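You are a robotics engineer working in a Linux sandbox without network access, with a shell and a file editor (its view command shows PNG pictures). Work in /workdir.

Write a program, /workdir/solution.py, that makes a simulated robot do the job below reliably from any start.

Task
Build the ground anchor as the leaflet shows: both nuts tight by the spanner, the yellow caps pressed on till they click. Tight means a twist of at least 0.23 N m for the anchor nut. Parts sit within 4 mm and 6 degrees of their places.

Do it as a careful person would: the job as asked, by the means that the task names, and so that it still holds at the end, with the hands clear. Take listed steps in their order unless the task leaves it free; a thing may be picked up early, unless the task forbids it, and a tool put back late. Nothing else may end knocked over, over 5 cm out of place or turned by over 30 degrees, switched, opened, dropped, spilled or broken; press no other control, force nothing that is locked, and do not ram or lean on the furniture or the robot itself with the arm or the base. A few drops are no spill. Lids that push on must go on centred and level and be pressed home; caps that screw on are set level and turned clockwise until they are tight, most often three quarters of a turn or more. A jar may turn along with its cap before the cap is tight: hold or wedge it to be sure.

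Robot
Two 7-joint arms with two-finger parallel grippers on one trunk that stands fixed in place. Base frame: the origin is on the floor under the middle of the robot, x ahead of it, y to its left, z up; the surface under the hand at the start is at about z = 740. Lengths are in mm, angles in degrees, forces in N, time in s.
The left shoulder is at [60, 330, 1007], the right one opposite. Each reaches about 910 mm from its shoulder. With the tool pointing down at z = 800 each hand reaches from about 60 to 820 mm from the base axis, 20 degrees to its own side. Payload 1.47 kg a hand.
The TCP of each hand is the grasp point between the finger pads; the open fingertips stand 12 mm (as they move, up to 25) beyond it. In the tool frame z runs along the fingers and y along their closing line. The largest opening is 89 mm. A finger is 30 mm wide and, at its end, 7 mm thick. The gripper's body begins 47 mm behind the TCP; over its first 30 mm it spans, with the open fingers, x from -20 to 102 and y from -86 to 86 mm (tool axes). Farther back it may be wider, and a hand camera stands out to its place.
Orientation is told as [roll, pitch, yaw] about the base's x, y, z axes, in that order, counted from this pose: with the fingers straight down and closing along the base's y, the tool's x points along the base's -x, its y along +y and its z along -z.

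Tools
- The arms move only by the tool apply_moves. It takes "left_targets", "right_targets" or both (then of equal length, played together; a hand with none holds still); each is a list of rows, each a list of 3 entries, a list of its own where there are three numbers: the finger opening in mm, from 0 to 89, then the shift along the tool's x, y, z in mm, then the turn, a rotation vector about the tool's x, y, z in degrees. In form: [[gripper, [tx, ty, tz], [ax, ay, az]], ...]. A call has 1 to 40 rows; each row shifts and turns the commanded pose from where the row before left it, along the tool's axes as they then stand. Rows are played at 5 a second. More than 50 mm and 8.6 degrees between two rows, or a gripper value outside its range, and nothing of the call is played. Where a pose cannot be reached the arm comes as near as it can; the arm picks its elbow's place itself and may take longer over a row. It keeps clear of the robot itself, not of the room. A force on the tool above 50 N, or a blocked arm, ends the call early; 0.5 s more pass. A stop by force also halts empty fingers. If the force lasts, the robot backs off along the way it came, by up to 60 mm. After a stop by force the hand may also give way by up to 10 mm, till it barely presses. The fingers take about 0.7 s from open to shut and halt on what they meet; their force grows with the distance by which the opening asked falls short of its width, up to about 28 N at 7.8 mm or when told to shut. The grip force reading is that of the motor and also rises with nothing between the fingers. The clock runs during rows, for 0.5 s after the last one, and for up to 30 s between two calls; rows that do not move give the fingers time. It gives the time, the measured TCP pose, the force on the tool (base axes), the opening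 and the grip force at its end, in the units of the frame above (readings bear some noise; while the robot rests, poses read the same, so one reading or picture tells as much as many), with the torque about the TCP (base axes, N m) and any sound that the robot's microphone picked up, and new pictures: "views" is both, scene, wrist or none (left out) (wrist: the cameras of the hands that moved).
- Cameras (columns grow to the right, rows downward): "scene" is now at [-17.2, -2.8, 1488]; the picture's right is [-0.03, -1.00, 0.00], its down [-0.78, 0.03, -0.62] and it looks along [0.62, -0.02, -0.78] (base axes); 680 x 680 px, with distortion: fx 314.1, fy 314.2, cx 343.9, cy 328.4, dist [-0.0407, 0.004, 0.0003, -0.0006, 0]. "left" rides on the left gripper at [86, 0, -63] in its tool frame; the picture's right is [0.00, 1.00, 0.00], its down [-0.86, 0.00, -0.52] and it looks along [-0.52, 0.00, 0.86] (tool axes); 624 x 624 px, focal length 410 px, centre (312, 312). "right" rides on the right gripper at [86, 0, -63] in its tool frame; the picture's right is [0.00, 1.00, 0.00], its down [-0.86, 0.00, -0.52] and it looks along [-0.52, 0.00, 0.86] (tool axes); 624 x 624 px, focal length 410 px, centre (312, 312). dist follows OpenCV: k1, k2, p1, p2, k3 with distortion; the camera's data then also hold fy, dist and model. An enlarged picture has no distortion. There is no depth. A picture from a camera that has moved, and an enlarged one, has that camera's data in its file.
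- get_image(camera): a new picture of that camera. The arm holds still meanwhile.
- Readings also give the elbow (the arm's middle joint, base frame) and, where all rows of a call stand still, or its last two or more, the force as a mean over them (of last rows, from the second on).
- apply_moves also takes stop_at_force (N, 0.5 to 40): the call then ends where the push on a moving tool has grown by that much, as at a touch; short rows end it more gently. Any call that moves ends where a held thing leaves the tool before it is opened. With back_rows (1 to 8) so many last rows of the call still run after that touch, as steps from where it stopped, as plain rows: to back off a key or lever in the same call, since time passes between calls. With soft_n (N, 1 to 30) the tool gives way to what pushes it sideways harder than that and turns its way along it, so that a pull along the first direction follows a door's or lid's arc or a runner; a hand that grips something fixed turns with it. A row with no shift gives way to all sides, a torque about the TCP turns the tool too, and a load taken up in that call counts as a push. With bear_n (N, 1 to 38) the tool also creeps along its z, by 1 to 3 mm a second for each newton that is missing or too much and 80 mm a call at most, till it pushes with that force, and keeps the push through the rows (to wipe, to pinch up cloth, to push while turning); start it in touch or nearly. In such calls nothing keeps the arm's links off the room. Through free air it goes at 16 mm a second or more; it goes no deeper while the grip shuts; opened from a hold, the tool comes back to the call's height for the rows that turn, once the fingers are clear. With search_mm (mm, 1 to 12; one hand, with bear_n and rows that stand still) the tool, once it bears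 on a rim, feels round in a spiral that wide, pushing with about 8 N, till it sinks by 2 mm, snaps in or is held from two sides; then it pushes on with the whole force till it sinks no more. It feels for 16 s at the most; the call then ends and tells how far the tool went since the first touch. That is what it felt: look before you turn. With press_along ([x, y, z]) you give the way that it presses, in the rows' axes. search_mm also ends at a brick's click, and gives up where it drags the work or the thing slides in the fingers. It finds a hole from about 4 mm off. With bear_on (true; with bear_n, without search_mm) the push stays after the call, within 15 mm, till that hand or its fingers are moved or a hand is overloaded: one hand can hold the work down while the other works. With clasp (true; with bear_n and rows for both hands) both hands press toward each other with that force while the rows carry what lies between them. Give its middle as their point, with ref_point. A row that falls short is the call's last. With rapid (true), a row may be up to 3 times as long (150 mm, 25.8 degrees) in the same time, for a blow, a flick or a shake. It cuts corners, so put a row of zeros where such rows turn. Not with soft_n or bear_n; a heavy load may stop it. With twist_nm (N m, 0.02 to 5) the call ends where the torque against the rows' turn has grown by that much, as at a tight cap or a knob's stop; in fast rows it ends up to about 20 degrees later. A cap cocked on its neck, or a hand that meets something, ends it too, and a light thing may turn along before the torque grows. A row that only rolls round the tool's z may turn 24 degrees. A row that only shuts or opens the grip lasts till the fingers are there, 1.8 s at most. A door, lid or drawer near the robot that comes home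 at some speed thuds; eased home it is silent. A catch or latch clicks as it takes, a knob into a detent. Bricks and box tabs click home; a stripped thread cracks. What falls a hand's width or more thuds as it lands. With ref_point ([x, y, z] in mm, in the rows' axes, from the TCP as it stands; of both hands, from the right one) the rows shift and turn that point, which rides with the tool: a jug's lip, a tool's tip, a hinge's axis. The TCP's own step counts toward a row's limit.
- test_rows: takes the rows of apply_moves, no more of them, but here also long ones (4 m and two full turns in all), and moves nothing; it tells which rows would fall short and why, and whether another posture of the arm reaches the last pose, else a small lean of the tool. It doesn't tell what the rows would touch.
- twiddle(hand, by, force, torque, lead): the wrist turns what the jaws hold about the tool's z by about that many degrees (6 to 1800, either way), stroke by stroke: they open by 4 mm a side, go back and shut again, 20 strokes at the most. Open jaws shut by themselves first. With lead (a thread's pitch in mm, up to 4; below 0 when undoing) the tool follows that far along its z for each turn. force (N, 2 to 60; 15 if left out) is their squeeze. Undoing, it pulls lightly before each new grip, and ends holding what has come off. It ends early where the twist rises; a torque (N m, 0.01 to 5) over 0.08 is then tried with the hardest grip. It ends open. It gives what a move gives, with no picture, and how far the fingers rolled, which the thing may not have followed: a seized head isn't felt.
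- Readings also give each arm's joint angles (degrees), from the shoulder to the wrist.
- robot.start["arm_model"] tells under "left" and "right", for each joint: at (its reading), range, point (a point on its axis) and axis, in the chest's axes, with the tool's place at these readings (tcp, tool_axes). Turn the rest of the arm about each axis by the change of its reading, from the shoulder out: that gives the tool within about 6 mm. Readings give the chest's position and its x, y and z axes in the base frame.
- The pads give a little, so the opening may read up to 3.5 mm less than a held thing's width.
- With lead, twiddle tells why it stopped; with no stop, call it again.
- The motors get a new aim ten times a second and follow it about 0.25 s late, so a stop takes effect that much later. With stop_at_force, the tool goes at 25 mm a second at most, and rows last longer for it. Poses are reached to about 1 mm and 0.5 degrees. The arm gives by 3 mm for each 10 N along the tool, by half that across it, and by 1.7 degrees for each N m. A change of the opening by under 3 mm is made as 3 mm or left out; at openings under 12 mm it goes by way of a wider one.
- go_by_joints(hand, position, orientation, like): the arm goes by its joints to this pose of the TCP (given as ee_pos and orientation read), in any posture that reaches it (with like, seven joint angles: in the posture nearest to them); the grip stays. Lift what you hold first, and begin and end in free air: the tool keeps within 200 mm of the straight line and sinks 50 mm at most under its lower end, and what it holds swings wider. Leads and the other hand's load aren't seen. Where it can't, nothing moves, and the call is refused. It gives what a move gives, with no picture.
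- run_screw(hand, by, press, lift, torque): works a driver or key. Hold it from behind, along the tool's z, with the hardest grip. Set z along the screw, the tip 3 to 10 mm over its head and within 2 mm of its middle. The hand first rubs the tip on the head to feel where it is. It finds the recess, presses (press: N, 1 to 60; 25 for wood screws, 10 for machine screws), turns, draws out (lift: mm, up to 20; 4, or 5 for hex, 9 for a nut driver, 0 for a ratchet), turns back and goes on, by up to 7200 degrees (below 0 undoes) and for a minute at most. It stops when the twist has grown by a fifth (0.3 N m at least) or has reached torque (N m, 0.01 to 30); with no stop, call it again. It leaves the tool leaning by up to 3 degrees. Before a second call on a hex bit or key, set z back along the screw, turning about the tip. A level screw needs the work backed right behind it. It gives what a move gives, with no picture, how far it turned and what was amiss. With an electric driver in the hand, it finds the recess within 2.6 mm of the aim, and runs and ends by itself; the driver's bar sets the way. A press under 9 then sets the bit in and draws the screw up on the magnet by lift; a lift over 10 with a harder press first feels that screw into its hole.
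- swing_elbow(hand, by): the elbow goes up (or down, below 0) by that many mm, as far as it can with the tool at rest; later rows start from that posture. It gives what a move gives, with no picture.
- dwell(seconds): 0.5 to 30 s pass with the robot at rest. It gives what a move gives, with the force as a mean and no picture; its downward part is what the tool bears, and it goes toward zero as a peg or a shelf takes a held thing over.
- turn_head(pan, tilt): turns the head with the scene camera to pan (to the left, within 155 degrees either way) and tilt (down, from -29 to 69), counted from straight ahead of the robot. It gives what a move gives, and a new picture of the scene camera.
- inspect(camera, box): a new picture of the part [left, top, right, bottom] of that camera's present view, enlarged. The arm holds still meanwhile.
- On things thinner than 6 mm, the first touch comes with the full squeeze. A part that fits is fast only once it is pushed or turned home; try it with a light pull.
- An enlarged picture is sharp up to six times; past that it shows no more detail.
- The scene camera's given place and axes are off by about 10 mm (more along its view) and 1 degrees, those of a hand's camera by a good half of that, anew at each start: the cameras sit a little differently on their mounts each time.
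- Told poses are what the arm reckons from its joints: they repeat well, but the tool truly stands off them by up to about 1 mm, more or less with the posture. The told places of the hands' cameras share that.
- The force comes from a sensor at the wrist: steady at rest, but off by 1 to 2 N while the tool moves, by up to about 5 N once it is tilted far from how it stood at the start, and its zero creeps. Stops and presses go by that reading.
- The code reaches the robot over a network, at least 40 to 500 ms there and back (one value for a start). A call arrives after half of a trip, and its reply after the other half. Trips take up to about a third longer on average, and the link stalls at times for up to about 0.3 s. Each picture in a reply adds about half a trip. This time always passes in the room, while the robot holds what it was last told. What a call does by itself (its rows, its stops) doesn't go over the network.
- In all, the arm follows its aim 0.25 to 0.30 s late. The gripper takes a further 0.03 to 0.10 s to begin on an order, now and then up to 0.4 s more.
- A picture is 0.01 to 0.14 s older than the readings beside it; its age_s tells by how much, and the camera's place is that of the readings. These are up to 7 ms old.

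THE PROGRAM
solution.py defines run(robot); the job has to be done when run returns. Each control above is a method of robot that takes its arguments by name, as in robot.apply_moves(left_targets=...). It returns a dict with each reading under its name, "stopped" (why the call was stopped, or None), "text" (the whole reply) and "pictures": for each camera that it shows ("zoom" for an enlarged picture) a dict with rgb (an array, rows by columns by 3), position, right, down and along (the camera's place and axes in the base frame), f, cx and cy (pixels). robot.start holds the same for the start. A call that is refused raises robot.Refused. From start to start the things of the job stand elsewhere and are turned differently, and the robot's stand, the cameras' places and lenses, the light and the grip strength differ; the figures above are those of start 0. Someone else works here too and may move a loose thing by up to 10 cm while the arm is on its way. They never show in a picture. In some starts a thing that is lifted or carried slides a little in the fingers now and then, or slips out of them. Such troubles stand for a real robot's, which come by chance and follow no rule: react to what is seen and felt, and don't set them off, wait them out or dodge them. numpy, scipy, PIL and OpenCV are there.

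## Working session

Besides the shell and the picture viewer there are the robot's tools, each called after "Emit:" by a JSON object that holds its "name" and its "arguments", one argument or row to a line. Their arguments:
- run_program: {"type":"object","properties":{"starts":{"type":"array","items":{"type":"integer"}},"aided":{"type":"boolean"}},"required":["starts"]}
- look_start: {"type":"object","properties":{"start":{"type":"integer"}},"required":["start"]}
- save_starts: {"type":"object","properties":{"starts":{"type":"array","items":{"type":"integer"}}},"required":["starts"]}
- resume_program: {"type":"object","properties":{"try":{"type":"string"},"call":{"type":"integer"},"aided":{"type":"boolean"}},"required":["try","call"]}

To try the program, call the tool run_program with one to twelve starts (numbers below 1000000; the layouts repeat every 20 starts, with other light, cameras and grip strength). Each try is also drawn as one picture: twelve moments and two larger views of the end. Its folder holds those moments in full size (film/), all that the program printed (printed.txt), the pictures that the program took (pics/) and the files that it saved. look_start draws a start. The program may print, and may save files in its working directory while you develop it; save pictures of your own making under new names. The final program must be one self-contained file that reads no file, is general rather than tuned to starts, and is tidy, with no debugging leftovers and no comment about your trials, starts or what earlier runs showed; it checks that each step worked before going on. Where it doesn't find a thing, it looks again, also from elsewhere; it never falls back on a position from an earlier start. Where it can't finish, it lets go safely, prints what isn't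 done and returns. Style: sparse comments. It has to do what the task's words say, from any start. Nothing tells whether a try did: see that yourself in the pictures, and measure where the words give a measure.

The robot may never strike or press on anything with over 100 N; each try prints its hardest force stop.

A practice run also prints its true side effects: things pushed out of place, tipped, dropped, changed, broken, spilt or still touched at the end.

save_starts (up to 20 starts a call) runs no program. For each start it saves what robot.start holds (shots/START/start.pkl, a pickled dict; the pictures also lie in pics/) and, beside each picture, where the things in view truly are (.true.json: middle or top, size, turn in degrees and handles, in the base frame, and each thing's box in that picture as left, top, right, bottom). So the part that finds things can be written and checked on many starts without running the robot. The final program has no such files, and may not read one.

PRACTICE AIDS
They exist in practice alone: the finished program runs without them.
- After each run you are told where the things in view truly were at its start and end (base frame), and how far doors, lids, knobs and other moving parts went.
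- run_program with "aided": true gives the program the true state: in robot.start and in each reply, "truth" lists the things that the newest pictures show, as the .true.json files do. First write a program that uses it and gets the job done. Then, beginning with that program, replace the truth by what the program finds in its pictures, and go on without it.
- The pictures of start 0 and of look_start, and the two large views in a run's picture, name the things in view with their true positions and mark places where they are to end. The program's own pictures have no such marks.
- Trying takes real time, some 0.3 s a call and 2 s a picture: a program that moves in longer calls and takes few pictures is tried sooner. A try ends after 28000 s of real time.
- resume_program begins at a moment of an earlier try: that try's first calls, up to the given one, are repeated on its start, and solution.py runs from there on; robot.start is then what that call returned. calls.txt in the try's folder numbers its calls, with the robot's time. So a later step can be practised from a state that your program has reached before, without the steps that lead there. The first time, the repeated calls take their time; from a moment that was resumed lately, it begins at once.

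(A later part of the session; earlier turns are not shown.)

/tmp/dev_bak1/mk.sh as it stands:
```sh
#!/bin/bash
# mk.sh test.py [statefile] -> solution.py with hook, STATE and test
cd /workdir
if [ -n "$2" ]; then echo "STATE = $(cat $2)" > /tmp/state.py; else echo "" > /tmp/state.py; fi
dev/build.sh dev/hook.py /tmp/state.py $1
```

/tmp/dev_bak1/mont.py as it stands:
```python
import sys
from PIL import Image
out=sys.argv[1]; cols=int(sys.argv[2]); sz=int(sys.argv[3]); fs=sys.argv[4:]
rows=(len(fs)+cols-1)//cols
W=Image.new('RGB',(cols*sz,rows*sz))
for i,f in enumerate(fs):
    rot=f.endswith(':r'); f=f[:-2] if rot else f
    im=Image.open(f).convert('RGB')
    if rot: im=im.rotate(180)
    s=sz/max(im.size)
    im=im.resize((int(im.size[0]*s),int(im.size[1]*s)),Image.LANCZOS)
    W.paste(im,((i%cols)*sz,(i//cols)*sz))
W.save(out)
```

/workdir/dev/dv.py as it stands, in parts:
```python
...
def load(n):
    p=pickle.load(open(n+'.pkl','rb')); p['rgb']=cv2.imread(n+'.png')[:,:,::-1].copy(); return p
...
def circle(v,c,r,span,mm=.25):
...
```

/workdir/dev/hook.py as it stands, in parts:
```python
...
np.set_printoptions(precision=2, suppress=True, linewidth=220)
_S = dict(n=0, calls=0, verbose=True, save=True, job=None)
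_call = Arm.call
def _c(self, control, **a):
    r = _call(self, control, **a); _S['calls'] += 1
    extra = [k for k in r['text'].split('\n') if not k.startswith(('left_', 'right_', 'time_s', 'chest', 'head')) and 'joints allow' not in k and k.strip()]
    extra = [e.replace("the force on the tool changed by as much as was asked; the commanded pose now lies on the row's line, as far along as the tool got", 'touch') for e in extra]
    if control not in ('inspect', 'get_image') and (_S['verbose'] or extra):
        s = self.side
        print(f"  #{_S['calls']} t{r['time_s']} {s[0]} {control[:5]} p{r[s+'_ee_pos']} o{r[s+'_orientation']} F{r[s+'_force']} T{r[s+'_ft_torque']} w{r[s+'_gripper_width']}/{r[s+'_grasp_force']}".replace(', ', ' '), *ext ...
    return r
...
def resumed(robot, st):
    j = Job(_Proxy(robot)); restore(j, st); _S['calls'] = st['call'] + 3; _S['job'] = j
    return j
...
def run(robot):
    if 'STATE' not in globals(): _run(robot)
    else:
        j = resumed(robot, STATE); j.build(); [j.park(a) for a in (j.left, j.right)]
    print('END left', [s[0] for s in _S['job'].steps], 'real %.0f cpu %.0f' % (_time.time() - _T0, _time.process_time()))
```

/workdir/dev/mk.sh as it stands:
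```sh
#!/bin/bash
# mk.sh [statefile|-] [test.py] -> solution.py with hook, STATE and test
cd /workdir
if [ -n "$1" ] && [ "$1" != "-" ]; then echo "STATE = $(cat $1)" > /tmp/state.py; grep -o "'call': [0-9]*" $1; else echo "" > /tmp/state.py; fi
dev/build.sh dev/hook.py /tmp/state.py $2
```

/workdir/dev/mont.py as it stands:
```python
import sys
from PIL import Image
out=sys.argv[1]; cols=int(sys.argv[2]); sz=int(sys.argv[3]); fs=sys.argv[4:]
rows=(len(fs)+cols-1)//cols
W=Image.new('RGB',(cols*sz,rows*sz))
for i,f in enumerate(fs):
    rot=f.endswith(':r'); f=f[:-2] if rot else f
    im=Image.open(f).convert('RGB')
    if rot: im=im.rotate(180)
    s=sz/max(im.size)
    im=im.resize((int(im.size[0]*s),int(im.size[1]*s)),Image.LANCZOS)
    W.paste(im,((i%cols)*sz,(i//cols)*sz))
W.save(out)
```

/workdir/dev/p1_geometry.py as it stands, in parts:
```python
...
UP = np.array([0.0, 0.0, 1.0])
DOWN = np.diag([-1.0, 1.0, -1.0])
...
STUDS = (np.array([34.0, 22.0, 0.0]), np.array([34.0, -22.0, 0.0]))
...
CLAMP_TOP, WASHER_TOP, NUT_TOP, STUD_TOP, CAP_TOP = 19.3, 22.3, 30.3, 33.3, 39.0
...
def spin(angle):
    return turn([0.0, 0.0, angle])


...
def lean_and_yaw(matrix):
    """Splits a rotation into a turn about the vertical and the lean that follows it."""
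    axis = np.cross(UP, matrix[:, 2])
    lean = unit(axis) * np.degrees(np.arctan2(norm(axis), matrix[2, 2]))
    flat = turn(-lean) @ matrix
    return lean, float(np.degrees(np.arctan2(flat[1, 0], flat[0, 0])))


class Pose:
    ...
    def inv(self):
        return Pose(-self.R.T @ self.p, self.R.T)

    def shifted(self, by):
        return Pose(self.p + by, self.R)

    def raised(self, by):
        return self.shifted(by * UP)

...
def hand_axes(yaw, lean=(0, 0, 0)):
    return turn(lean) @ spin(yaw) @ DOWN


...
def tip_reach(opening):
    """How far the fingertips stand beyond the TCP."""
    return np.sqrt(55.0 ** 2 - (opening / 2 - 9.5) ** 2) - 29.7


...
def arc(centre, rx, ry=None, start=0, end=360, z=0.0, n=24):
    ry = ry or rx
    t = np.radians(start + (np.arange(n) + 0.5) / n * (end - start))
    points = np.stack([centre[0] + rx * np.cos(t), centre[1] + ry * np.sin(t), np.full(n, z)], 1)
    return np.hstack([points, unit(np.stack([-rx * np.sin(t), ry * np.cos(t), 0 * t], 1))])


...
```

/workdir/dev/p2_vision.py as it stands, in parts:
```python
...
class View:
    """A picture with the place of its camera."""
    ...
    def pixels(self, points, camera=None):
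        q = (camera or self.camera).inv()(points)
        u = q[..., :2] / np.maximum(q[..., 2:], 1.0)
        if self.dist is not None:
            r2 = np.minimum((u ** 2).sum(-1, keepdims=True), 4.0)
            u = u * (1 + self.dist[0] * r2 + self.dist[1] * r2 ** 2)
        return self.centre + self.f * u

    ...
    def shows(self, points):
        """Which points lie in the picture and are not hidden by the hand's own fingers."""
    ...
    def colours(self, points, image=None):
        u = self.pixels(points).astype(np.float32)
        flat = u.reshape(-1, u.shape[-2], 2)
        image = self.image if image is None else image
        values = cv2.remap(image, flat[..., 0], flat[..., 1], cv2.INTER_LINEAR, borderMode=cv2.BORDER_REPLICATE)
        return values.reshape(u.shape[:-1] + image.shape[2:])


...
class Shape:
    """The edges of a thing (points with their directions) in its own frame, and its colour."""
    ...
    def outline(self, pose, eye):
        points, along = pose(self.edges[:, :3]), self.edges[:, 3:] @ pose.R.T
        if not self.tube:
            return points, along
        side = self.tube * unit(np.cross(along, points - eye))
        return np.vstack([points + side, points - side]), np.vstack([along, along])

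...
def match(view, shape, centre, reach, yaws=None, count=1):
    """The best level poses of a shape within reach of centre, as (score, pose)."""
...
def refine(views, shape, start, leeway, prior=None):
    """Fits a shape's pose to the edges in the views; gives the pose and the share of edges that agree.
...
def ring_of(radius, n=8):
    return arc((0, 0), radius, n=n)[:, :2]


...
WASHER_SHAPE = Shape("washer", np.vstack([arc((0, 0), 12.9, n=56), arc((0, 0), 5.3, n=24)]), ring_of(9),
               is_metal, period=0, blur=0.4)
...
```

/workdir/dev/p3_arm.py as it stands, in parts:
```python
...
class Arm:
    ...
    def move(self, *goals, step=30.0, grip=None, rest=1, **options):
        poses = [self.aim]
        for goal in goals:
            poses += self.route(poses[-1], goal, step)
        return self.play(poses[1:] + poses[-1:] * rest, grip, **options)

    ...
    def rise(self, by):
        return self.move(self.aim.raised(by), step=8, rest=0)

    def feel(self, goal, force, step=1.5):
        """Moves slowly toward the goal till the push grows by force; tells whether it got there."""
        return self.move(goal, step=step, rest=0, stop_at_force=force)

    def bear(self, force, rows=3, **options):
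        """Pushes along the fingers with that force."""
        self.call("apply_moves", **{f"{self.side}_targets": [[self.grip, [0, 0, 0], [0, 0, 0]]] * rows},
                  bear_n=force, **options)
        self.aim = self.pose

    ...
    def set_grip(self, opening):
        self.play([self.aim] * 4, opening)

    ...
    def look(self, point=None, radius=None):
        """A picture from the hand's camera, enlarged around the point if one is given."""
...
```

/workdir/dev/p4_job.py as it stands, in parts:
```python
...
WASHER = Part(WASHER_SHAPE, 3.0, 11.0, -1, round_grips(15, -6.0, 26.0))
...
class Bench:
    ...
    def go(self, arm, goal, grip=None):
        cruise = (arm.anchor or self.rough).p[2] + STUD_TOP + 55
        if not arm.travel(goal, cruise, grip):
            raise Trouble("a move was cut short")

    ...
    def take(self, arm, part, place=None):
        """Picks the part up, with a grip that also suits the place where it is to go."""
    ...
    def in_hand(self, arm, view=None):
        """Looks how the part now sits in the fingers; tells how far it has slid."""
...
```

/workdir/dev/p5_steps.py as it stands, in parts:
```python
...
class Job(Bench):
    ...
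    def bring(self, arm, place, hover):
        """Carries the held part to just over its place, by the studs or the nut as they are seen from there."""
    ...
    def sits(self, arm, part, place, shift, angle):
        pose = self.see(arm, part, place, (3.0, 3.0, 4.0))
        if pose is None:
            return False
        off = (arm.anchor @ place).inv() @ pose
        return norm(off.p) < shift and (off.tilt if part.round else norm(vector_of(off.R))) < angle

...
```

```bash
cd /workdir; cat dev/dv.py | head -90; cat dev/base.py | head -50
```

```text
import sys; sys.path.insert(0,'/workdir/dev')
from base import *
from scipy.optimize import least_squares
from scipy import ndimage as ndi
np.set_printoptions(precision=2,suppress=True,linewidth=200)
def load(n):
    p=pickle.load(open(n+'.pkl','rb')); p['rgb']=cv2.imread(n+'.png')[:,:,::-1].copy(); return p
class V:
    def __init__(s,p,he=np.zeros(6),mode='cam',hand=None):
        C=np.stack([p['right'],p['down'],p['along']],1); C=Rot.from_matrix(C).as_matrix()
        pos=np.array(p['position'],float)
        if mode=='tcp':
            M=np.stack([[0,1,0],[-.8558,0,-.5173],[-.5173,0,.8558]],1)
            pos=np.array(p['last'][hand+'_ee_pos'])+C@M.T@CAM
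        s.pos=pos+C@he[:3]; s.C=C@Rot.from_rotvec(he[3:6],degrees=True).as_matrix()
        s.f=p['f']; s.c=np.array([p['cx'],p['cy']]); s.rgb=p['rgb']
    def px(s,P):
        d=(np.asarray(P,float)-s.pos)@s.C
        return s.c+s.f*d[...,:2]/d[...,2:]-.5
    def hit(s,u,z):
        u=np.asarray(u,float)+.5
        d=np.concatenate([(u-s.c)/s.f,np.ones(u.shape[:-1]+(1,))],-1)@s.C.T
        return s.pos+d*((z-s.pos[2])/d[...,2:])
    def sample(s,P):
        u=s.px(P).astype(np.float32)
        return cv2.remap(s.rgb.astype(np.float32),u[...,0],u[...,1],cv2.INTER_LINEAR,borderMode=cv2.BORDER_REPLICATE)
    def top(s,c,hx,hy,mm):
        gx,gy=np.meshgrid(np.arange(-hx,hx+1e-6,mm),np.arange(-hy,hy+1e-6,mm),indexing='ij')
        return s.sample(np.stack([c[0]-gx,c[1]-gy,np.full_like(gx,c[2])],-1))
def circle(v,c,r,span,mm=.25):
    h=span+r+2
    im=cv2.GaussianBlur(v.top(c,h,h,mm).mean(2),(0,0),1)
    gy,gx=np.gradient(im); g=gx+1j*gy; m=abs(g); w=g*g/(m*m+1e-9)*np.sqrt(m)
    n=int(r/mm+4); Y,X=np.mgrid[-n:n+1,-n:n+1]; rr=np.hypot(X,Y)+1e-9
    k=np.exp(-.5*((rr-r/mm)/1.3)**2)*((X+1j*Y)/rr)**2; k/=abs(k).sum()
    sc=cv2.filter2D(w.real,-1,k.real)+cv2.filter2D(w.imag,-1,k.imag)
    e=int((r+2)/mm); sc[:e]=sc[-e:]=0; sc[:,:e]=sc[:,-e:]=0
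    i,j=np.unravel_index(sc.argmax(),sc.shape)
    pk=lambda a:.5*(a[0]-a[2])/(a[0]-2*a[1]+a[2])
    return np.array([c[0]+h-(i+pk(sc[i-1:i+2,j]))*mm,c[1]+h-(j+pk(sc[i,j-1:j+2]))*mm,c[2]]),sc[i,j]
def seg(a,b,n=12,m=.1):
    a,b=np.array(a,float),np.array(b,float); t=np.linspace(m,1-m,n)[:,None]
    return a+t*(b-a),np.tile((b-a)/np.linalg.norm(b-a),(n,1))
def arc(c,r,n=24,a0=0,a1=360):
    a=np.radians(np.linspace(a0,a1,n,endpoint=(a1-a0)<360))
    return np.array(c,float)+r*np.stack([np.cos(a),np.sin(a),0*a],1),np.stack([-np.sin(a),np.cos(a),0*a],1)
def poly(pts,z,n=12,m=.1):
    return [seg([*pts[i],z],[*pts[(i+1)%len(pts)],z],n,m) for i in range(len(pts))]
def rect(x0,x1,y0,y1,z,n=12,m=.1): return poly([(x0,y0),(x1,y0),(x1,y1),(x0,y1)],z,n,m)
def cat(l): return np.concatenate([a for a,_ in l]),np.concatenate([b for _,b in l])
def place(PT,x,y,z,yaw):
    R=Rot.from_euler('z',yaw,degrees=True).as_matrix(); return PT[0]@R.T+[x,y,z],PT[1]@R.T
def edges(v,P,T,span,img=None):
    u=v.px(P); t=v.px(P+.05*T)-u; t/=np.linalg.norm(t,axis=1)[:,None]; n=np.stack([t[:,1],-t[:,0]],1)
    s=np.arange(-span-1,span+1.01,.5)
    im=cv2.GaussianBlur((v.rgb if img is None else img).astype(np.float32),(0,0),.8)
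    pr=0
    for o in(-2,-1,0,1,2):
        g=(u[:,None]+s[None,:,None]*n[:,None]+o*t[:,None]).astype(np.float32)
        pr=pr+cv2.remap(im,g[...,0],g[...,1],cv2.INTER_LINEAR,borderMode=cv2.BORDER_REPLICATE)/5
    d=pr[:,2:]-pr[:,:-2]; d=np.linalg.norm(d,axis=2) if d.ndim==3 else abs(d); s=s[1:-1]
    k=(d*np.exp(-.5*(s/span)**2))[:,1:-1].argmax(1)+1; i=np.arange(len(k))
    a,b,c=d[i,k-1],d[i,k],d[i,k+1]
    off=s[k]+.5*np.clip(.5*(a-c)/np.minimum(a-2*b+c,-1e-6),-1,1)
    w=np.clip(b/8,0,1)*((u>3)&(u<620)).all(1)
    return u+off[:,None]*n,n,w
def fit(vs,model,x,spans,feat=None,fs=.7):
    x=np.array(x,float)
    for sp in spans:
        ob=[edges(v,*model(x,v),sp,None if feat is None else feat(v.rgb)) for v in vs]
        def res(x): return np.concatenate([((v.px(model(x,v)[0])-u)*n).sum(1)*w for v,(u,n,w) in zip(vs,ob)])
        s=least_squares(res,x,loss='cauchy',f_scale=max(fs,sp/5)); x=s.x
    return x,np.median(abs(s.fun))
def draw(v,P,scale=1,col=(0,255,0)):
    im=cv2.resize(v.rgb,None,fx=scale,fy=scale,interpolation=cv2.INTER_CUBIC)
    for u in v.px(P): cv2.circle(im,tuple(np.round(((u+.5)*scale-.5)*8).astype(int).tolist()),8,col,-1,cv2.LINE_AA,3)
    return im
def out(ims,name='/workdir/pics/a.png',cols=3):
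    H=max(i.shape[0] for i in ims); W=max(i.shape[1] for i in ims); rows=(len(ims)+cols-1)//cols; cols=min(cols,len(ims))
    M=np.zeros((rows*H,cols*W,3),np.uint8)
    for k,i in enumerate(ims):
        if i.ndim==2: i=np.dstack([i]*3)
        M[(k//cols)*H:(k//cols)*H+i.shape[0],(k%cols)*W:(k%cols)*W+i.shape[1]]=np.clip(i,0,255)
    cv2.imwrite(name,M[:,:,::-1])
import numpy as np, cv2, pickle
from scipy.spatial.transform import Rotation as Rot
R0=np.diag([-1.,1,-1])
def rpy(r,p,y): return Rot.from_euler('xyz',[r,p,y],degrees=True).as_matrix()@R0
class Bot:
    def __init__(s,robot):
        s.r=robot; s.last=robot.start; s.g={h:89. for h in('left','right')}; s.n=0
    def pose(s,h):
        return np.array(s.last[h+'_ee_pos'],float), rpy(*s.last[h+'_orientation'])
    def rows(s,h,p,R=None,g=None,step=45,astep=8):
        p0,R0_=s.pose(h)
        if R is None: R=R0_
        if g is None: g=s.g[h]
        rv=Rot.from_matrix(R0_.T@R).as_rotvec(degrees=True)
        d=np.asarray(p,float)-p0
        n=int(max(1,np.ceil(np.linalg.norm(d)/step),np.ceil(np.linalg.norm(rv)/astep)))
        out=[];Rc=R0_
        for i in range(n):
            out.append([float(g),(Rc.T@d/n).tolist(),(rv/n).tolist()])
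            Rc=Rc@Rot.from_rotvec(rv/n,degrees=True).as_matrix()
        return out
    def move(s,h,p,R=None,g=None,step=45,astep=8,tail=0,**kw):
        rows=s.rows(h,p,R,g,step,astep)
        s.g[h]=rows[0][0]
        rows+= [[s.g[h],[0,0,0],[0,0,0]]]*tail
        while len(rows)>40:
            s.last=s.r.apply_moves(**{h+'_targets':rows[:40]},**kw); rows=rows[40:]
        s.last=s.r.apply_moves(**{h+'_targets':rows},**kw)
        return s.last
    def raw(s,h,rows,**kw):
        s.g[h]=rows[-1][0]
        s.last=s.r.apply_moves(**{h+'_targets':rows},**kw); return s.last
    def show(s,h,tag=''):
        l=s.last
        print(tag,'t',l['time_s'],l[h+'_ee_pos'],l[h+'_orientation'],'F',l[h+'_force'],'T',l[h+'_ft_torque'],'w',l[h+'_gripper_width'],l[h+'_grasp_force'],'stop',l['stopped'],[k for k in l['text'].split('\n') if not k.startswith(('left_','right_','time_s','chest','head'))])
    def save(s,pic,name):
        cv2.imwrite(name+'.png',pic['rgb'][:,:,::-1])
        pickle.dump({k:v for k,v in pic.items() if k!='rgb'}|{'last':{k:v for k,v in s.last.items() if k not in('pictures','arm_model')}},open(name+'.pkl','wb'))
    def pic(s,cam,name):
        p=s.r.get_image(camera=cam)['pictures'][cam]; s.save(p,name); return p
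    def zoom(s,cam,box,name):
        p=s.r.inspect(camera=cam,box=[int(v) for v in box])['pictures']['zoom']; s.save(p,name); return p
def proj(pic,P):
    d=np.asarray(P,float)-pic['position']
    z=d@pic['along']
    return np.stack([pic['cx']+pic['f']*(d@pic['right'])/z, pic['cy']+pic['f']*(d@pic['down'])/z],-1)
CAM=np.array([86.,0,-63]); ALONG=np.array([-.5173,0,.8558])
def viewpose(P,dist,R): 
    return np.asarray(P,float)-R@(CAM+ALONG*dist)
```

```bash
cd /workdir; cat > dev/off.py <<'EOF'
import pickle, numpy as np, cv2
for _f in ('p1_geometry','p2_vision','p3_arm','p4_job','p5_steps'): exec(open(f'/workdir/dev/{_f}.py').read())
np.set_printoptions(precision=2, suppress=True, linewidth=200)
def ld(run, n):
    p = pickle.load(open(f'/workdir/runs/{run}/v{n:03d}.pkl', 'rb')); rgb = cv2.imread(f'/workdir/runs/{run}/v{n:03d}.png')[:, :, ::-1]
    v = View(dict(rgb=rgb, f=p['f'][0], fy=p['f'][1], cx=p['centre'][0] + .5, cy=p['centre'][1] + .5), Pose(*p['cam']), Pose(*p['tool']), p['opening'], p['gains'])
    v.anchor = p['anchor'] and Pose(*p['anchor']); v.point = p['point']; v.n = n
    return v
def ps(p, ref=None):
    if p is None: return 'None'
    if ref is not None: p = ref.inv() @ p
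    l, y = lean_and_yaw(p.R if p.R[2, 2] > 0 else p.R @ DOWN)
    return '[%.2f %.2f %.2f | %.1f %.1f y%.1f]' % (*p.p, l[0], l[1], y)
def intool(v, p): return ps(Pose(R=DOWN) @ v.tool.inv() @ p)
def ov(v, items, scale=1, gamma=.7):
    im = np.ascontiguousarray(np.clip(255 * (v.image / 255) ** gamma, 0, 255).astype(np.uint8))
    im = cv2.resize(im, None, fx=scale, fy=scale, interpolation=cv2.INTER_CUBIC)
    for (shape, pose), col in zip(items, [(0, 255, 0), (255, 0, 255), (255, 255, 0)]):
        P = shape.outline(pose, v.camera.p)[0]
        for u in v.pixels(P[v.shows(P)]): cv2.circle(im, tuple(np.round(((u + .5) * scale - .5) * 8).astype(int).tolist()), 9, col, -1, cv2.LINE_AA, 3)
    return im
def out(ims, cols=3, name='/tmp/m.png'):
    H = max(i.shape[0] for i in ims); W = max(i.shape[1] for i in ims); rows = (len(ims) + cols - 1) // cols; cols = min(cols, len(ims))
    M = np.zeros((rows * H, cols * W, 3), np.uint8)
    for k, i in enumerate(ims):
        if i.ndim == 2: i = np.dstack([i] * 3)
        M[(k // cols) * H:(k // cols) * H + i.shape[0], (k % cols) * W:(k % cols) * W + i.shape[1]] = np.clip(i, 0, 255)
    cv2.imwrite(name, M[:, :, ::-1])
EOF
cat > /tmp/a.py <<'EOF'
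exec(open('/workdir/dev/off.py').read())
# polar unwrap of washers about fitted pose
ims=[]
for run,n,p in [('015_start10',40,(479.71,-213.95,762.53)),('015_start10',43,(444.89,-2.13,832.26)),('015_start10',38,(445.35,41.90,815.66))]:
    v=ld(run,n); pose,s=refine([v],WASHER_SHAPE,Pose(p),(20,20,10)); print(ps(pose),s,intool(v,pose))
    e=v.camera.p-pose.p; a0=np.arctan2(e[1],e[0])
    r,a=np.meshgrid(np.r_[np.arange(4,7,.02),np.arange(11.5,14.5,.02)],a0+np.radians(np.arange(0,360,.5)),indexing='ij')
    P=pose(np.stack([r*np.cos(a),r*np.sin(a),0*a],-1)); im=255*(v.colours(P)/255)**.7
    for rr in (5,5.5,6,12.5,13,13.5): im[np.abs(r[:,0]-rr).argmin(),::6]=(0,255,0)
    ims.append(im)
out(ims,2)
EOF
python3 /tmp/a.py
```

```text
[479.71 -213.95 762.52 | -0.1 -0.1 y0.0] 0.949999988079071 [0.67 0.33 -47.18 | -0.2 0.0 y90.1]
[444.84 -2.13 832.21 | -0.2 0.1 y0.0] 0.6795846223831177 [2.05 -0.25 -21.19 | -0.0 -0.0 y180.0]
[445.36 41.90 815.68 | -0.2 -0.2 y-0.0] 0.8192703127861023 [-4.68 3.98 -70.12 | 0.1 0.3 y179.8]
```

View /tmp/m.png

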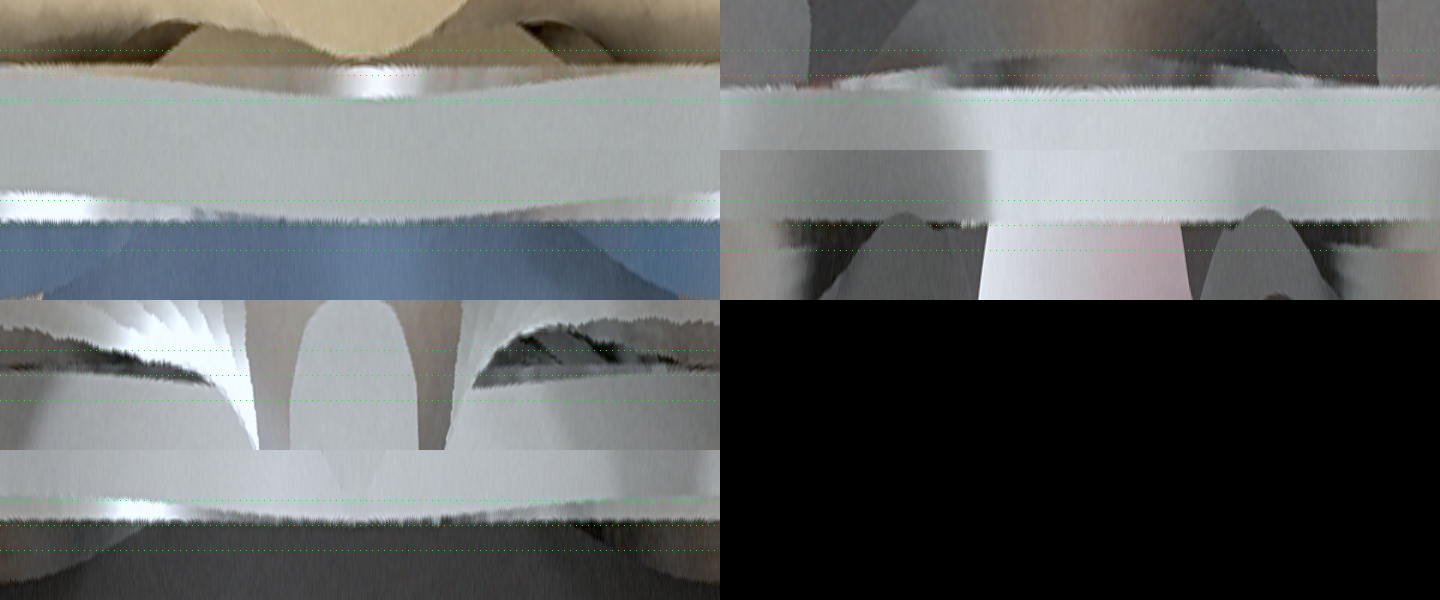

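```bash
cd /workdir; cat > /tmp/a.py <<'EOF'
exec(open('/workdir/dev/off.py').read())
import glob,re
A=Shape("w", np.vstack([arc((0, 0), 12.7, n=56), arc((0, 0), 5.6, n=24)]), ring_of(9), is_metal, period=0, blur=0.4)
B=Shape("w", np.vstack([arc((0, 0), 12.7, n=56), arc((0, 0), 5.6, n=24),arc((0, 0), 13,z=-.3, n=56), arc((0, 0), 5.3,z=-.3, n=24)]), ring_of(9), is_metal, period=0, blur=0.3)
ims=[]
for f in sorted(glob.glob('runs/*/printed.txt')):
    run=f.split('/')[1]; seen=set()
    for l in open(f):
        m=re.match(r'\s+v(\d+) washer \[(\S+) (\S+) (\S+) \|.*sup (\S+) col True tool \[(\S+) (\S+) (\S+)',l)
        if m and float(m[5])>.5 and m[1] not in seen:
            seen.add(m[1])
            try: v=ld(run,int(m[1]))
            except Exception as e: continue
            p=Pose([float(m[i]) for i in (2,3,4)])
            r=[refine([v],S,p,(4,4,3)) for S in (WASHER_SHAPE,A,B)]
            print(run,m[1],*[intool(v,q)[:-9].split('|')[0]+'%.2f'%s for q,s in r])
            if float(m[8])>-25 and len(ims)<8 and (not ims or last!=run): ims.append(ov(v,[(A,r[1][0])])); last=run
out(ims)
EOF
python3 /tmp/a.py
```

```text
007_start2 26 [3.54 -1.49 -44.64 0.98 [2.21 -1.49 -42.86 0.79 [4.21 -1.50 -45.18 0.90
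007_start2 27 [2.80 -0.11 -19.99 0.79 [2.77 -0.13 -19.61 0.90 [2.74 -0.14 -19.60 0.79
007_start2 28 [2.70 -0.12 -19.90 0.79 [2.79 -0.13 -19.64 0.87 [2.75 -0.13 -19.61 0.81
007_start2 30 [-0.85 -2.27 -47.88 0.98 [-2.11 -2.26 -46.06 0.78 [-0.20 -2.28 -48.47 0.89
007_start2 32 [-0.57 -1.52 -48.26 0.94 [-1.82 -1.51 -46.45 0.75 [0.08 -1.52 -48.83 0.85
007_start2 34 [0.27 -1.63 -47.79 0.96 [-1.01 -1.63 -45.97 0.77 [0.91 -1.63 -48.35 0.88
007_start2 36 [0.01 -1.78 -48.02 0.96 [-1.27 -1.78 -46.20 0.79 [0.65 -1.79 -48.59 0.91
008_start2 2 [0.79 -1.89 -44.62 0.98 [-0.50 -1.89 -42.84 0.79 [1.46 -1.90 -45.18 0.90
008_start2 3 [-0.04 -0.11 -19.48 0.80 [0.51 -0.09 -19.72 0.88 [0.49 -0.10 -19.73 0.81
008_start2 4 [1.12 -0.16 -20.78 0.79 [0.49 -0.10 -19.71 0.88 [0.43 -0.10 -19.66 0.81
008_start2 5 [1.20 -0.04 -20.79 0.63 [0.77 -0.09 -20.18 0.58 [0.50 -0.10 -19.70 0.70
008_start2 7 [1.04 -1.83 -45.02 0.96 [-0.27 -1.82 -43.23 0.76 [1.70 -1.83 -45.58 0.88
008_start2 8 [0.54 -0.18 -20.59 0.76 [0.26 -0.13 -19.91 0.92 [0.19 -0.14 -19.85 0.85
008_start2 9 [0.69 -0.17 -20.76 0.76 [0.37 -0.14 -20.04 0.88 [0.18 -0.13 -19.84 0.82
015_start10 33 [-1.42 -0.48 -46.25 0.95 [-2.75 -0.42 -44.57 0.74 [-0.80 -0.50 -46.69 0.92
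015_start10 35 [2.60 -0.29 -20.52 0.64 [1.21 -0.21 -19.25 0.80 [1.30 -0.23 -19.33 0.69
015_start10 36 [2.81 -0.28 -20.75 0.63 [1.38 -0.22 -19.42 0.81 [1.44 -0.23 -19.48 0.75
015_start10 37 [2.84 -0.28 -20.78 0.66 [1.38 -0.21 -19.41 0.81 [1.46 -0.22 -19.49 0.73
015_start10 38 [-4.68 3.98 -70.12 0.83 [-5.97 3.97 -68.06 0.76 [-3.99 3.99 -70.86 0.76
015_start10 40 [0.67 0.33 -47.18 0.95 [-0.70 0.38 -45.49 0.74 [1.29 0.31 -47.61 0.91
015_start10 42 [2.06 -0.26 -21.20 0.70 [0.65 -0.20 -19.86 0.90 [0.62 -0.21 -19.83 0.82
015_start10 43 [2.04 -0.25 -21.18 0.68 [0.62 -0.20 -19.83 0.85 [0.58 -0.20 -19.81 0.78
015_start3 33 [-0.19 0.40 -46.14 0.94 [-1.54 0.38 -44.41 0.75 [0.45 0.41 -46.61 0.91
015_start3 35 [0.18 0.15 -19.58 0.74 [0.52 0.17 -19.59 0.79 [0.53 0.16 -19.61 0.75
015_start3 36 [0.74 0.12 -20.15 0.71 [0.62 0.16 -19.70 0.78 [0.64 0.15 -19.74 0.72
015_start3 37 [0.53 0.14 -19.94 0.73 [0.60 0.16 -19.68 0.78 [0.64 0.15 -19.72 0.73
015_start3 38 [-7.22 -1.96 -68.19 0.84 [-8.45 -1.95 -66.13 0.78 [-6.56 -1.97 -68.90 0.78
015_start3 40 [0.18 1.07 -45.34 0.94 [-1.15 1.03 -43.65 0.74 [0.82 1.08 -45.80 0.88
015_start3 42 [0.70 0.11 -20.47 0.73 [-0.04 0.16 -19.40 0.87 [-0.07 0.15 -19.38 0.82
015_start3 43 [0.74 0.20 -20.51 0.74 [-0.01 0.16 -19.45 0.83 [-0.07 0.15 -19.39 0.78
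015_start3 44 [-6.78 -1.45 -68.44 0.80 [-8.02 -1.43 -66.36 0.79 [-6.10 -1.44 -69.19 0.80
```

```bash
cd /workdir; sed -i 's/^WASHER_SHAPE = .*/WASHER_SHAPE = Shape("washer", np.vstack([arc((0, 0), r, z=z, n=n) for r, z, n in (/; s/^               is_metal, period=0, blur=0.4)$/    (12.7, 0, 56), (13, -0.3, 56), (5.6, 0, 24), (5.3, -0.3, 24))]), ring_of(9), is_metal, period=0, blur=0.3)/' dev/p2_vision.py; grep -n -A1 ^WASHER_SHAPE dev/p2_vision.py; grep -E "v[0-9]+ (nut|cap)" runs/015_start3/printed.txt | cut -c1-130 | awk '!s[$1]++' | head -50
```

```text
258:WASHER_SHAPE = Shape("washer", np.vstack([arc((0, 0), r, z=z, n=n) for r, z, n in (
259-    (12.7, 0, 56), (13, -0.3, 56), (5.6, 0, 24), (5.3, -0.3, 24))]), ring_of(9), is_metal, period=0, blur=0.3)
    v45 nut [410.31 -194.48 766.85 | -0.0 -0.0 y-0.2] sup 1.00 col True
    v46 nut [410.61 -194.74 765.41 | 0.1 -0.1 y-0.0] sup 1.00 col True tool [-0.77 0.22 -45.79 | -0.3 -0.1 y-179.4]
    v49 nut [410.02 -8.13 849.68 | 0.2 0.0 y-0.1] sup 0.74 col True tool [-0.14 0.13 -18.82 | 0.1 0.0 y180.0]
    v50 nut [445.44 -7.69 838.18 | -0.2 -0.1 y-0.1] sup 0.79 col True tool [-0.05 0.13 -18.92 | 0.0 0.1 y180.0]
    v51 nut [445.54 -7.57 829.27 | 0.2 0.0 y-0.2] sup 0.98 col True tool [-0.17 0.15 -19.63 | -0.2 0.4 y179.8]
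    v52 nut [444.68 -7.79 826.24 | 0.1 -0.3 y59.4] sup 1.00 col True tool [-0.66 0.18 -19.76 | -0.4 -0.0 y-0.0]
    v53 nut [445.48 -7.68 823.15 | 0.1 0.1 y9.6] sup 0.85 col True tool [-0.89 0.14 -19.85 | -0.7 0.0 y180.0]
    v54 nut [410.27 -264.26 766.04 | 0.0 -0.0 y0.0] sup 1.00 col True
    v55 nut [410.63 -264.19 765.46 | 0.0 0.0 y-0.0] sup 1.00 col True tool [-0.24 0.25 -45.34 | -0.1 0.1 y120.0]
    v57 nut [429.85 -51.23 849.68 | 0.4 -0.1 y-60.1] sup 0.76 col True tool [0.16 0.13 -19.32 | -0.1 0.0 y120.0]
    v58 nut [446.27 -51.90 838.17 | -0.0 -0.3 y-60.1] sup 0.76 col True tool [0.16 0.13 -19.33 | -0.1 0.2 y119.9]
    v59 nut [445.91 -51.57 829.21 | 0.1 0.0 y-0.5] sup 1.00 col True tool [-0.21 0.16 -19.49 | -0.8 0.3 y180.0]
    v60 nut [444.87 -51.81 826.19 | 0.1 -0.3 y-0.5] sup 1.00 col True tool [-0.10 0.43 -19.21 | -0.4 -0.5 y-59.9]
    v61 nut [445.21 -52.09 823.20 | 0.3 -0.0 y6.7] sup 0.88 col True tool [-1.19 0.14 -19.41 | -0.2 -0.8 y-119.9]
    v64 nut [445.11 -7.93 823.95 | -0.0 -0.0 y9.7] sup 1.00 col True tool [-94.55 8.18 -31.94 | 0.1 0.1 y165.0]
    v65 nut [444.87 -7.82 823.80 | -0.0 -0.0 y9.7] sup 1.00 col True tool [-95.16 8.34 -17.50 | 0.3 0.0 y165.6]
    v67 nut [445.17 -51.70 823.94 | -0.0 -0.0 y6.9] sup 1.00 col True tool [-95.52 7.78 -34.14 | 0.0 -0.3 y147.9]
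    v68 nut [445.07 -51.66 823.73 | -0.0 0.0 y6.8] sup 1.00 col True tool [-94.67 8.81 -18.03 | 0.6 -0.2 y165.1]
    v72 cap [370.16 -198.28 775.18 | -0.2 0.3 y-0.0] sup 0.84 col True
    v73 cap [370.93 -197.70 768.27 | 0.2 -0.1 y0.0] sup 0.95 col True tool [-1.11 -0.98 -47.93 | -0.1 0.4 y150.2]
    v74 nut [445.52 -7.04 823.25 | -0.0 -0.0 y47.6] sup 0.88 col True tool [-19.42 -0.45 -50.27 | -0.2 -0.1 y137.6]
    v75 cap [445.96 -27.19 857.78 | -0.2 -0.5 y60.0] sup 0.95 col True tool [0.71 0.10 -15.72 | 0.2 -0.3 y150.0]
    v76 cap [445.24 -6.81 846.73 | -0.1 0.0 y59.9] sup 0.98 col True tool [0.75 0.11 -15.77 | 0.2 -0.3 y150.0]
    v77 cap [446.99 -7.44 832.87 | 0.1 0.0 y0.0] sup 0.97 col True tool [-8.10 0.07 -66.76 | 0.0 -0.2 y180.0]
    v78 cap [341.82 -262.69 773.00 | -0.3 0.2 y-0.0] sup 0.84 col True
    v79 cap [341.94 -264.32 767.89 | 0.1 -0.1 y0.0] sup 0.97 col True tool [0.30 0.93 -46.82 | -0.5 0.3 y165.1]
    v80 nut [445.40 -51.20 823.35 | -0.0 -0.0 y45.1] sup 0.85 col True tool [-17.82 0.29 -50.81 | -0.4 0.1 y134.9]
    v81 cap [445.04 -69.17 858.69 | -0.0 -0.5 y75.3] sup 0.96 col True tool [0.22 0.13 -15.51 | 0.1 0.2 y165.1]
    v82 cap [444.80 -51.07 846.88 | -0.0 -0.0 y75.3] sup 0.97 col True tool [0.23 0.12 -15.52 | 0.1 0.1 y165.1]
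    v83 cap [447.18 -51.44 833.02 | 0.1 -0.0 y0.0] sup 0.97 col True tool [-9.39 -1.00 -66.68 | -0.3 0.0 y179.8]
```

```bash
cd /workdir; R=runs/015_start3; python3 dev/mont.py /tmp/m.png 3 560 $R/o046.jpg $R/o050.jpg $R/o052.jpg $R/o073.jpg $R/o076.jpg $R/o077.jpg
```

```text
(no output)
```

View /tmp/m.png

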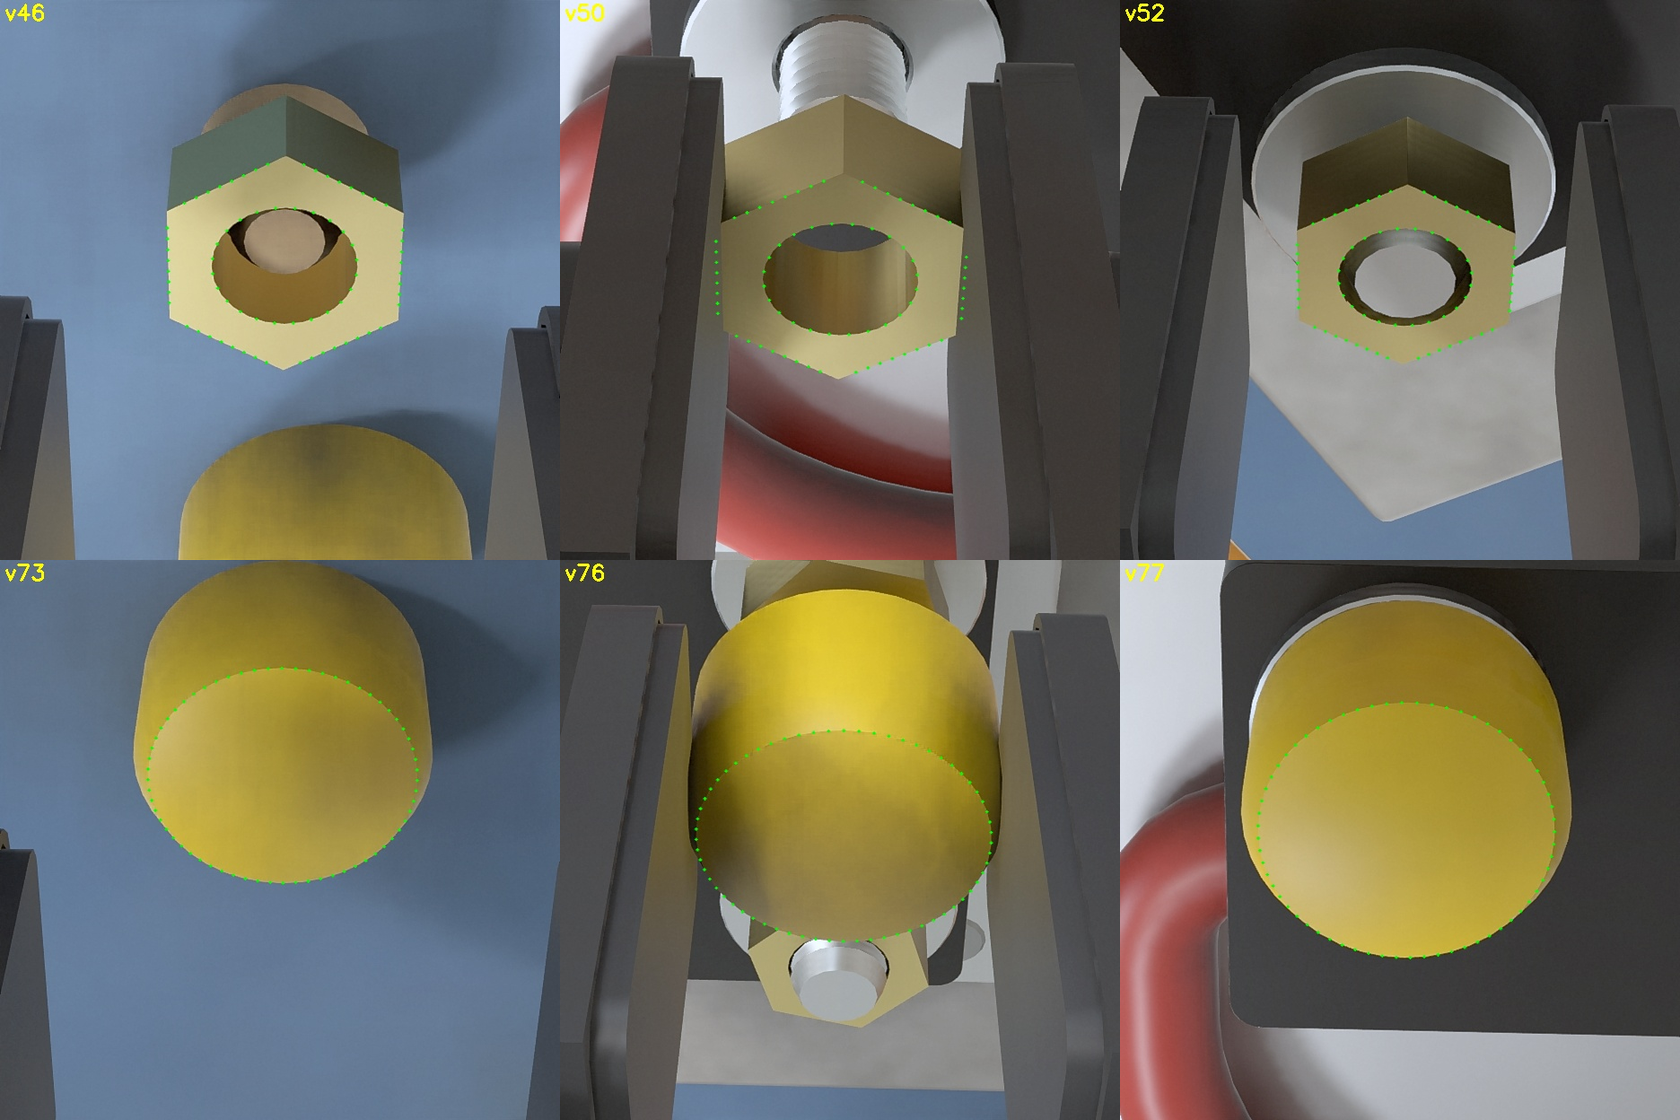

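```bash
cd /workdir; python3 - <<'EOF'
s=open('dev/hook.py').read()
s=s.replace("_S = dict(n=0,", """import builtins as _bi
_LOG = open('log.txt', 'w')
def print(*a):
    t = ' '.join(map(str, a)); _LOG.write(t + '\\n'); _LOG.flush()
    if t.startswith(('the ', 'not done', 'END', 'freeing', '!')): _bi.print(t[:150])
_S = dict(n=0,""",1)
s=s.replace("print('END left', [s[0] for s in _S['job'].steps],","print('END left', len(_S['job'].steps), 't', max(a.reply['time_s'] for a in (_S['job'].left, _S['job'].right)),")
s=s.replace("""    if control not in ('inspect', 'get_image') and""","""    extra = [e.replace('; the commanded pose is now the measured one', '') for e in extra]
    if control not in ('inspect', 'get_image') and""")
open('dev/hook.py','w').write(s)
EOF
cat > dev/last.sh <<'EOF'
#!/bin/bash
cd /workdir; d=$(ls -d runs/* | tail -${1:-1} | head -1); echo $d; cut -c1-${2:-190} $d/log.txt
EOF
cat > dev/t1.py <<'EOF'


def run(robot):
    j = resumed(robot, STATE); arm = j.right
    place = Pose(STUDS[1] + WASHER_TOP * UP)
    j.take(arm, WASHER)
    place = Pose(place.p, spin(180 + (Pose(R=DOWN) @ arm.held).yaw))
    for off, f in (((0, 0), 0), ((0.5, 0), 0), ((-0.5, 0), 0), ((0, 0.5), 0), ((0, -0.5), 0), ((1, 0), 2), ((-1, 0), 2), ((0, 1), 2), ((1.8, 0), 2), ((-1.8, 0.5), 3), ((2, 1), 3)):
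        goal = j.bring(arm, place, 18).shifted(np.r_[off, 0])
        arm.move(goal.raised(15), rest=2)
        print('! OFF', off, f, 'miss', arm.pose.p - goal.p)
        arm.feel(goal.raised(7), 1.5, step=0.6)
        print('!   touch', arm.pose.p - goal.p)
        if arm.pose.p[2] - goal.p[2] > 8 and f:
            arm.bear(f, search_mm=3)
            print('!   search', arm.pose.p - goal.p)
        arm.move(arm.aim.raised(18 - arm.pose.p[2] + goal.p[2]), step=2)
        j.in_hand(arm); print('!   held', ps(Pose(R=DOWN) @ arm.held))
EOF
dev/mk.sh runs/015_start10/s3_0.state dev/t1.py
```

```text
'call': 98
```

Emit:
{"name": "resume_program", "arguments": {
  "try": "015_start10",
  "call": 98
}}

```text
start 10: the program ran to its end; ended at 424 s after 132 calls; force stops 0; side effects: anchor washer1 is still touched; picture: runs/016_start10/film.png
truly, at the start (base frame, mm): anchor ring middle [453.0, 196.0, 763.0], turned -83.0 degrees; ring clamp middle [353.0, 156.0, 758.0], turned 178.0 degrees; thick washer middle [480.0, -145.0, 760.0], turned -90.0 degrees; thick washer middle [480.0, -215.0, 760.0], turned -90.0 degrees; anchor nut middle [410.0, -145.0, 761.0], turned -90.0 degrees; nut cap middle [331.0, -167.0, 759.0], turned 32.0 degrees; anchor nut middle [410.0, -215.0, 761.0], turned -90.0 degrees; nut cap middle [340.0, -215.0, 759.0], turned -90.0 degrees; anchor slab middle [412.0, 20.0, 789.0], turned -90.0 degrees; ground anchor board middle [390.0, 20.0, 752.0], turned -90.0 degrees; anchor leaflet middle [706.0, 72.0, 873.0], turned -89.0 degrees; fitting spanner middle [280.0, -11.0, 764.0], turned -90.0 degrees
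truly, at the end (base frame, mm): anchor ring middle [394.0, 20.0, 799.0], turned -90.0 degrees; ring clamp middle [436.0, 20.0, 805.0], turned -90.0 degrees; thick washer middle [445.0, 42.0, 813.0], turned -158.0 degrees; thick washer middle [445.0, -1.0, 832.0], turned -180.0 degrees; anchor nut middle [410.0, -145.0, 761.0], turned -90.0 degrees; nut cap middle [331.0, -167.0, 759.0], turned 32.0 degrees; anchor nut middle [410.0, -215.0, 761.0], turned -90.0 degrees; nut cap middle [340.0, -215.0, 759.0], turned -90.0 degrees; anchor slab middle [412.0, 20.0, 789.0], turned -90.0 degrees; ground anchor board middle [390.0, 20.0, 752.0], turned -90.0 degrees; fitting spanner middle [280.0, -11.0, 764.0], turned -90.0 degrees; anchor leaflet middle [706.0, 72.0, 873.0], turned -89.0 degrees
! OFF (0, 0) 0 miss [-0.12 -0.32 15.39]
!   touch [-0.02 -0.02  6.89]
!   held [0.39 -0.24 -19.12 | -0.1 -0.4 y89.9]
! OFF (0.5, 0) 0 miss [ 0.61 -0.12 14.85]
!   touch [ 0.71 -0.12 13.55]
!   held [0.39 -0.23 -19.10 | -0.1 -0.6 y89.9]
! OFF (-0.5, 0) 0 miss [ 0.13  0.23 15.54]
!   touch [ 0.43 -0.17  6.44]
!   held [0.40 -0.23 -19.09 | -0.2 -0.6 y89.9]
! OFF (0, 0.5) 0 miss [ 0.33  0.03 14.86]
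!   touch [ 0.13 -0.57  6.26]
!   held [0.39 -0.23 -19.05 | -0.1 -0.6 y89.9]
! OFF (0, -0.5) 0 miss [ 0.55  0.04 14.98]
!   touch [ 0.25 -0.16  6.68]
!   held [0.40 -0.23 -19.04 | -0.1 -0.6 y89.9]
! OFF (1, 0) 2 miss [-0.2   0.02 15.23]
!   touch [-0.3   0.42 13.33]
!   search [-0.6   0.02  3.03]
!   held [0.34 -0.23 -18.95 | -0.1 -0.7 y89.9]
! OFF (-1, 0) 2 miss [-0.03  0.33 14.64]
!   touch [ 0.47  0.13 13.44]
!   search [1.27 0.83 3.54]
!   held [0.37 -0.23 -18.95 | -0.0 -0.7 y89.9]
! OFF (0, 1) 2 miss [ 0.06 -0.28 14.94]
!   touch [ 0.16 -0.58 13.24]
!   search [ 0.06 -1.78  3.24]
!   held [0.28 -0.24 -18.83 | -0.1 -1.2 y89.9]
! OFF (1.8, 0) 2 miss [-0.2  -0.12 14.97]
!   touch [-0.2  -0.12 14.27]
!   search [-1.2  -0.72  3.47]
!   held [0.25 -0.24 -18.79 | -0.0 -1.6 y89.9]
! OFF (-1.8, 0.5) 3 miss [-0.43 -0.53 14.89]
!   touch [-0.43 -0.33 13.79]
!   search [1.77 0.27 3.59]
!   held [0.32 -0.23 -18.80 | 0.1 -1.4 y89.9]
! OFF (2, 1) 3 miss [ 0.05  0.04 15.25]
!   touch [ 0.25  0.24 14.25]
!   search [-2.25  0.04  3.45]
!   held [0.27 -0.23 -18.76 | -0.0 -1.6 y89.9]
```

```bash
cd /workdir; cat > dev/t1.py <<'EOF'


def run(robot):
    j = resumed(robot, STATE); arm = j.right
    place = Pose(STUDS[1] + WASHER_TOP * UP)
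    top = Pose(arm.anchor(place.p) + tip_reach(14) * UP, hand_axes(180))
    j.go(arm, top.raised(26), 14); arm.set_grip(14)
    arm.look(top.p - 12 * UP, 25)
    for k in range(3):
        arm.feel(top.raised(4), 3, step=0.8)
        print('! touch', arm.pose.p - top.p)
        arm.look(top.p - 12 * UP, 25)
        if arm.pose.p[2] - top.p[2] < 5: break
        arm.bear(5, search_mm=2)
        print('! search', arm.pose.p - top.p)
        arm.look(top.p - 12 * UP, 25)
    arm.rise(30)
    print('!', j.sits(arm, WASHER, place, 2.2, 4))
EOF
dev/mk.sh runs/015_start10/s3_1.state dev/t1.py
```

```text
'call': 122
```

Emit:
{"name": "resume_program", "arguments": {
  "try": "015_start10",
  "call": 122
}}

```text
start 10: the program ran to its end; ended at 272 s after 15 calls; force stops 0; side effects: none; picture: runs/017_start10/film.png
truly, at the start (base frame, mm): anchor ring middle [453.0, 196.0, 763.0], turned -83.0 degrees; ring clamp middle [353.0, 156.0, 758.0], turned 178.0 degrees; thick washer middle [480.0, -145.0, 760.0], turned -90.0 degrees; thick washer middle [480.0, -215.0, 760.0], turned -90.0 degrees; anchor nut middle [410.0, -145.0, 761.0], turned -90.0 degrees; nut cap middle [331.0, -167.0, 759.0], turned 32.0 degrees; anchor nut middle [410.0, -215.0, 761.0], turned -90.0 degrees; nut cap middle [340.0, -215.0, 759.0], turned -90.0 degrees; anchor slab middle [412.0, 20.0, 789.0], turned -90.0 degrees; ground anchor board middle [390.0, 20.0, 752.0], turned -90.0 degrees; anchor leaflet middle [706.0, 72.0, 873.0], turned -89.0 degrees; fitting spanner middle [280.0, -11.0, 764.0], turned -90.0 degrees
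truly, at the end (base frame, mm): anchor ring middle [394.0, 20.0, 799.0], turned -90.0 degrees; ring clamp middle [436.0, 20.0, 805.0], turned -90.0 degrees; thick washer middle [445.0, 42.0, 813.0], turned -158.0 degrees; thick washer middle [445.0, -2.0, 813.0], turned -179.0 degrees; anchor nut middle [410.0, -145.0, 761.0], turned -90.0 degrees; nut cap middle [331.0, -167.0, 759.0], turned 32.0 degrees; anchor nut middle [410.0, -215.0, 761.0], turned -90.0 degrees; nut cap middle [340.0, -215.0, 759.0], turned -90.0 degrees; anchor slab middle [413.0, 20.0, 789.0], turned -90.0 degrees; ground anchor board middle [390.0, 20.0, 752.0], turned -90.0 degrees; fitting spanner middle [281.0, -11.0, 764.0], turned -90.0 degrees; anchor leaflet middle [706.0, 72.0, 873.0], turned -89.0 degrees
! touch [ 0.17 -0.36 16.35]
! search [-4.73  0.94  0.15]
! touch [0.27 0.34 3.75]
! True
```

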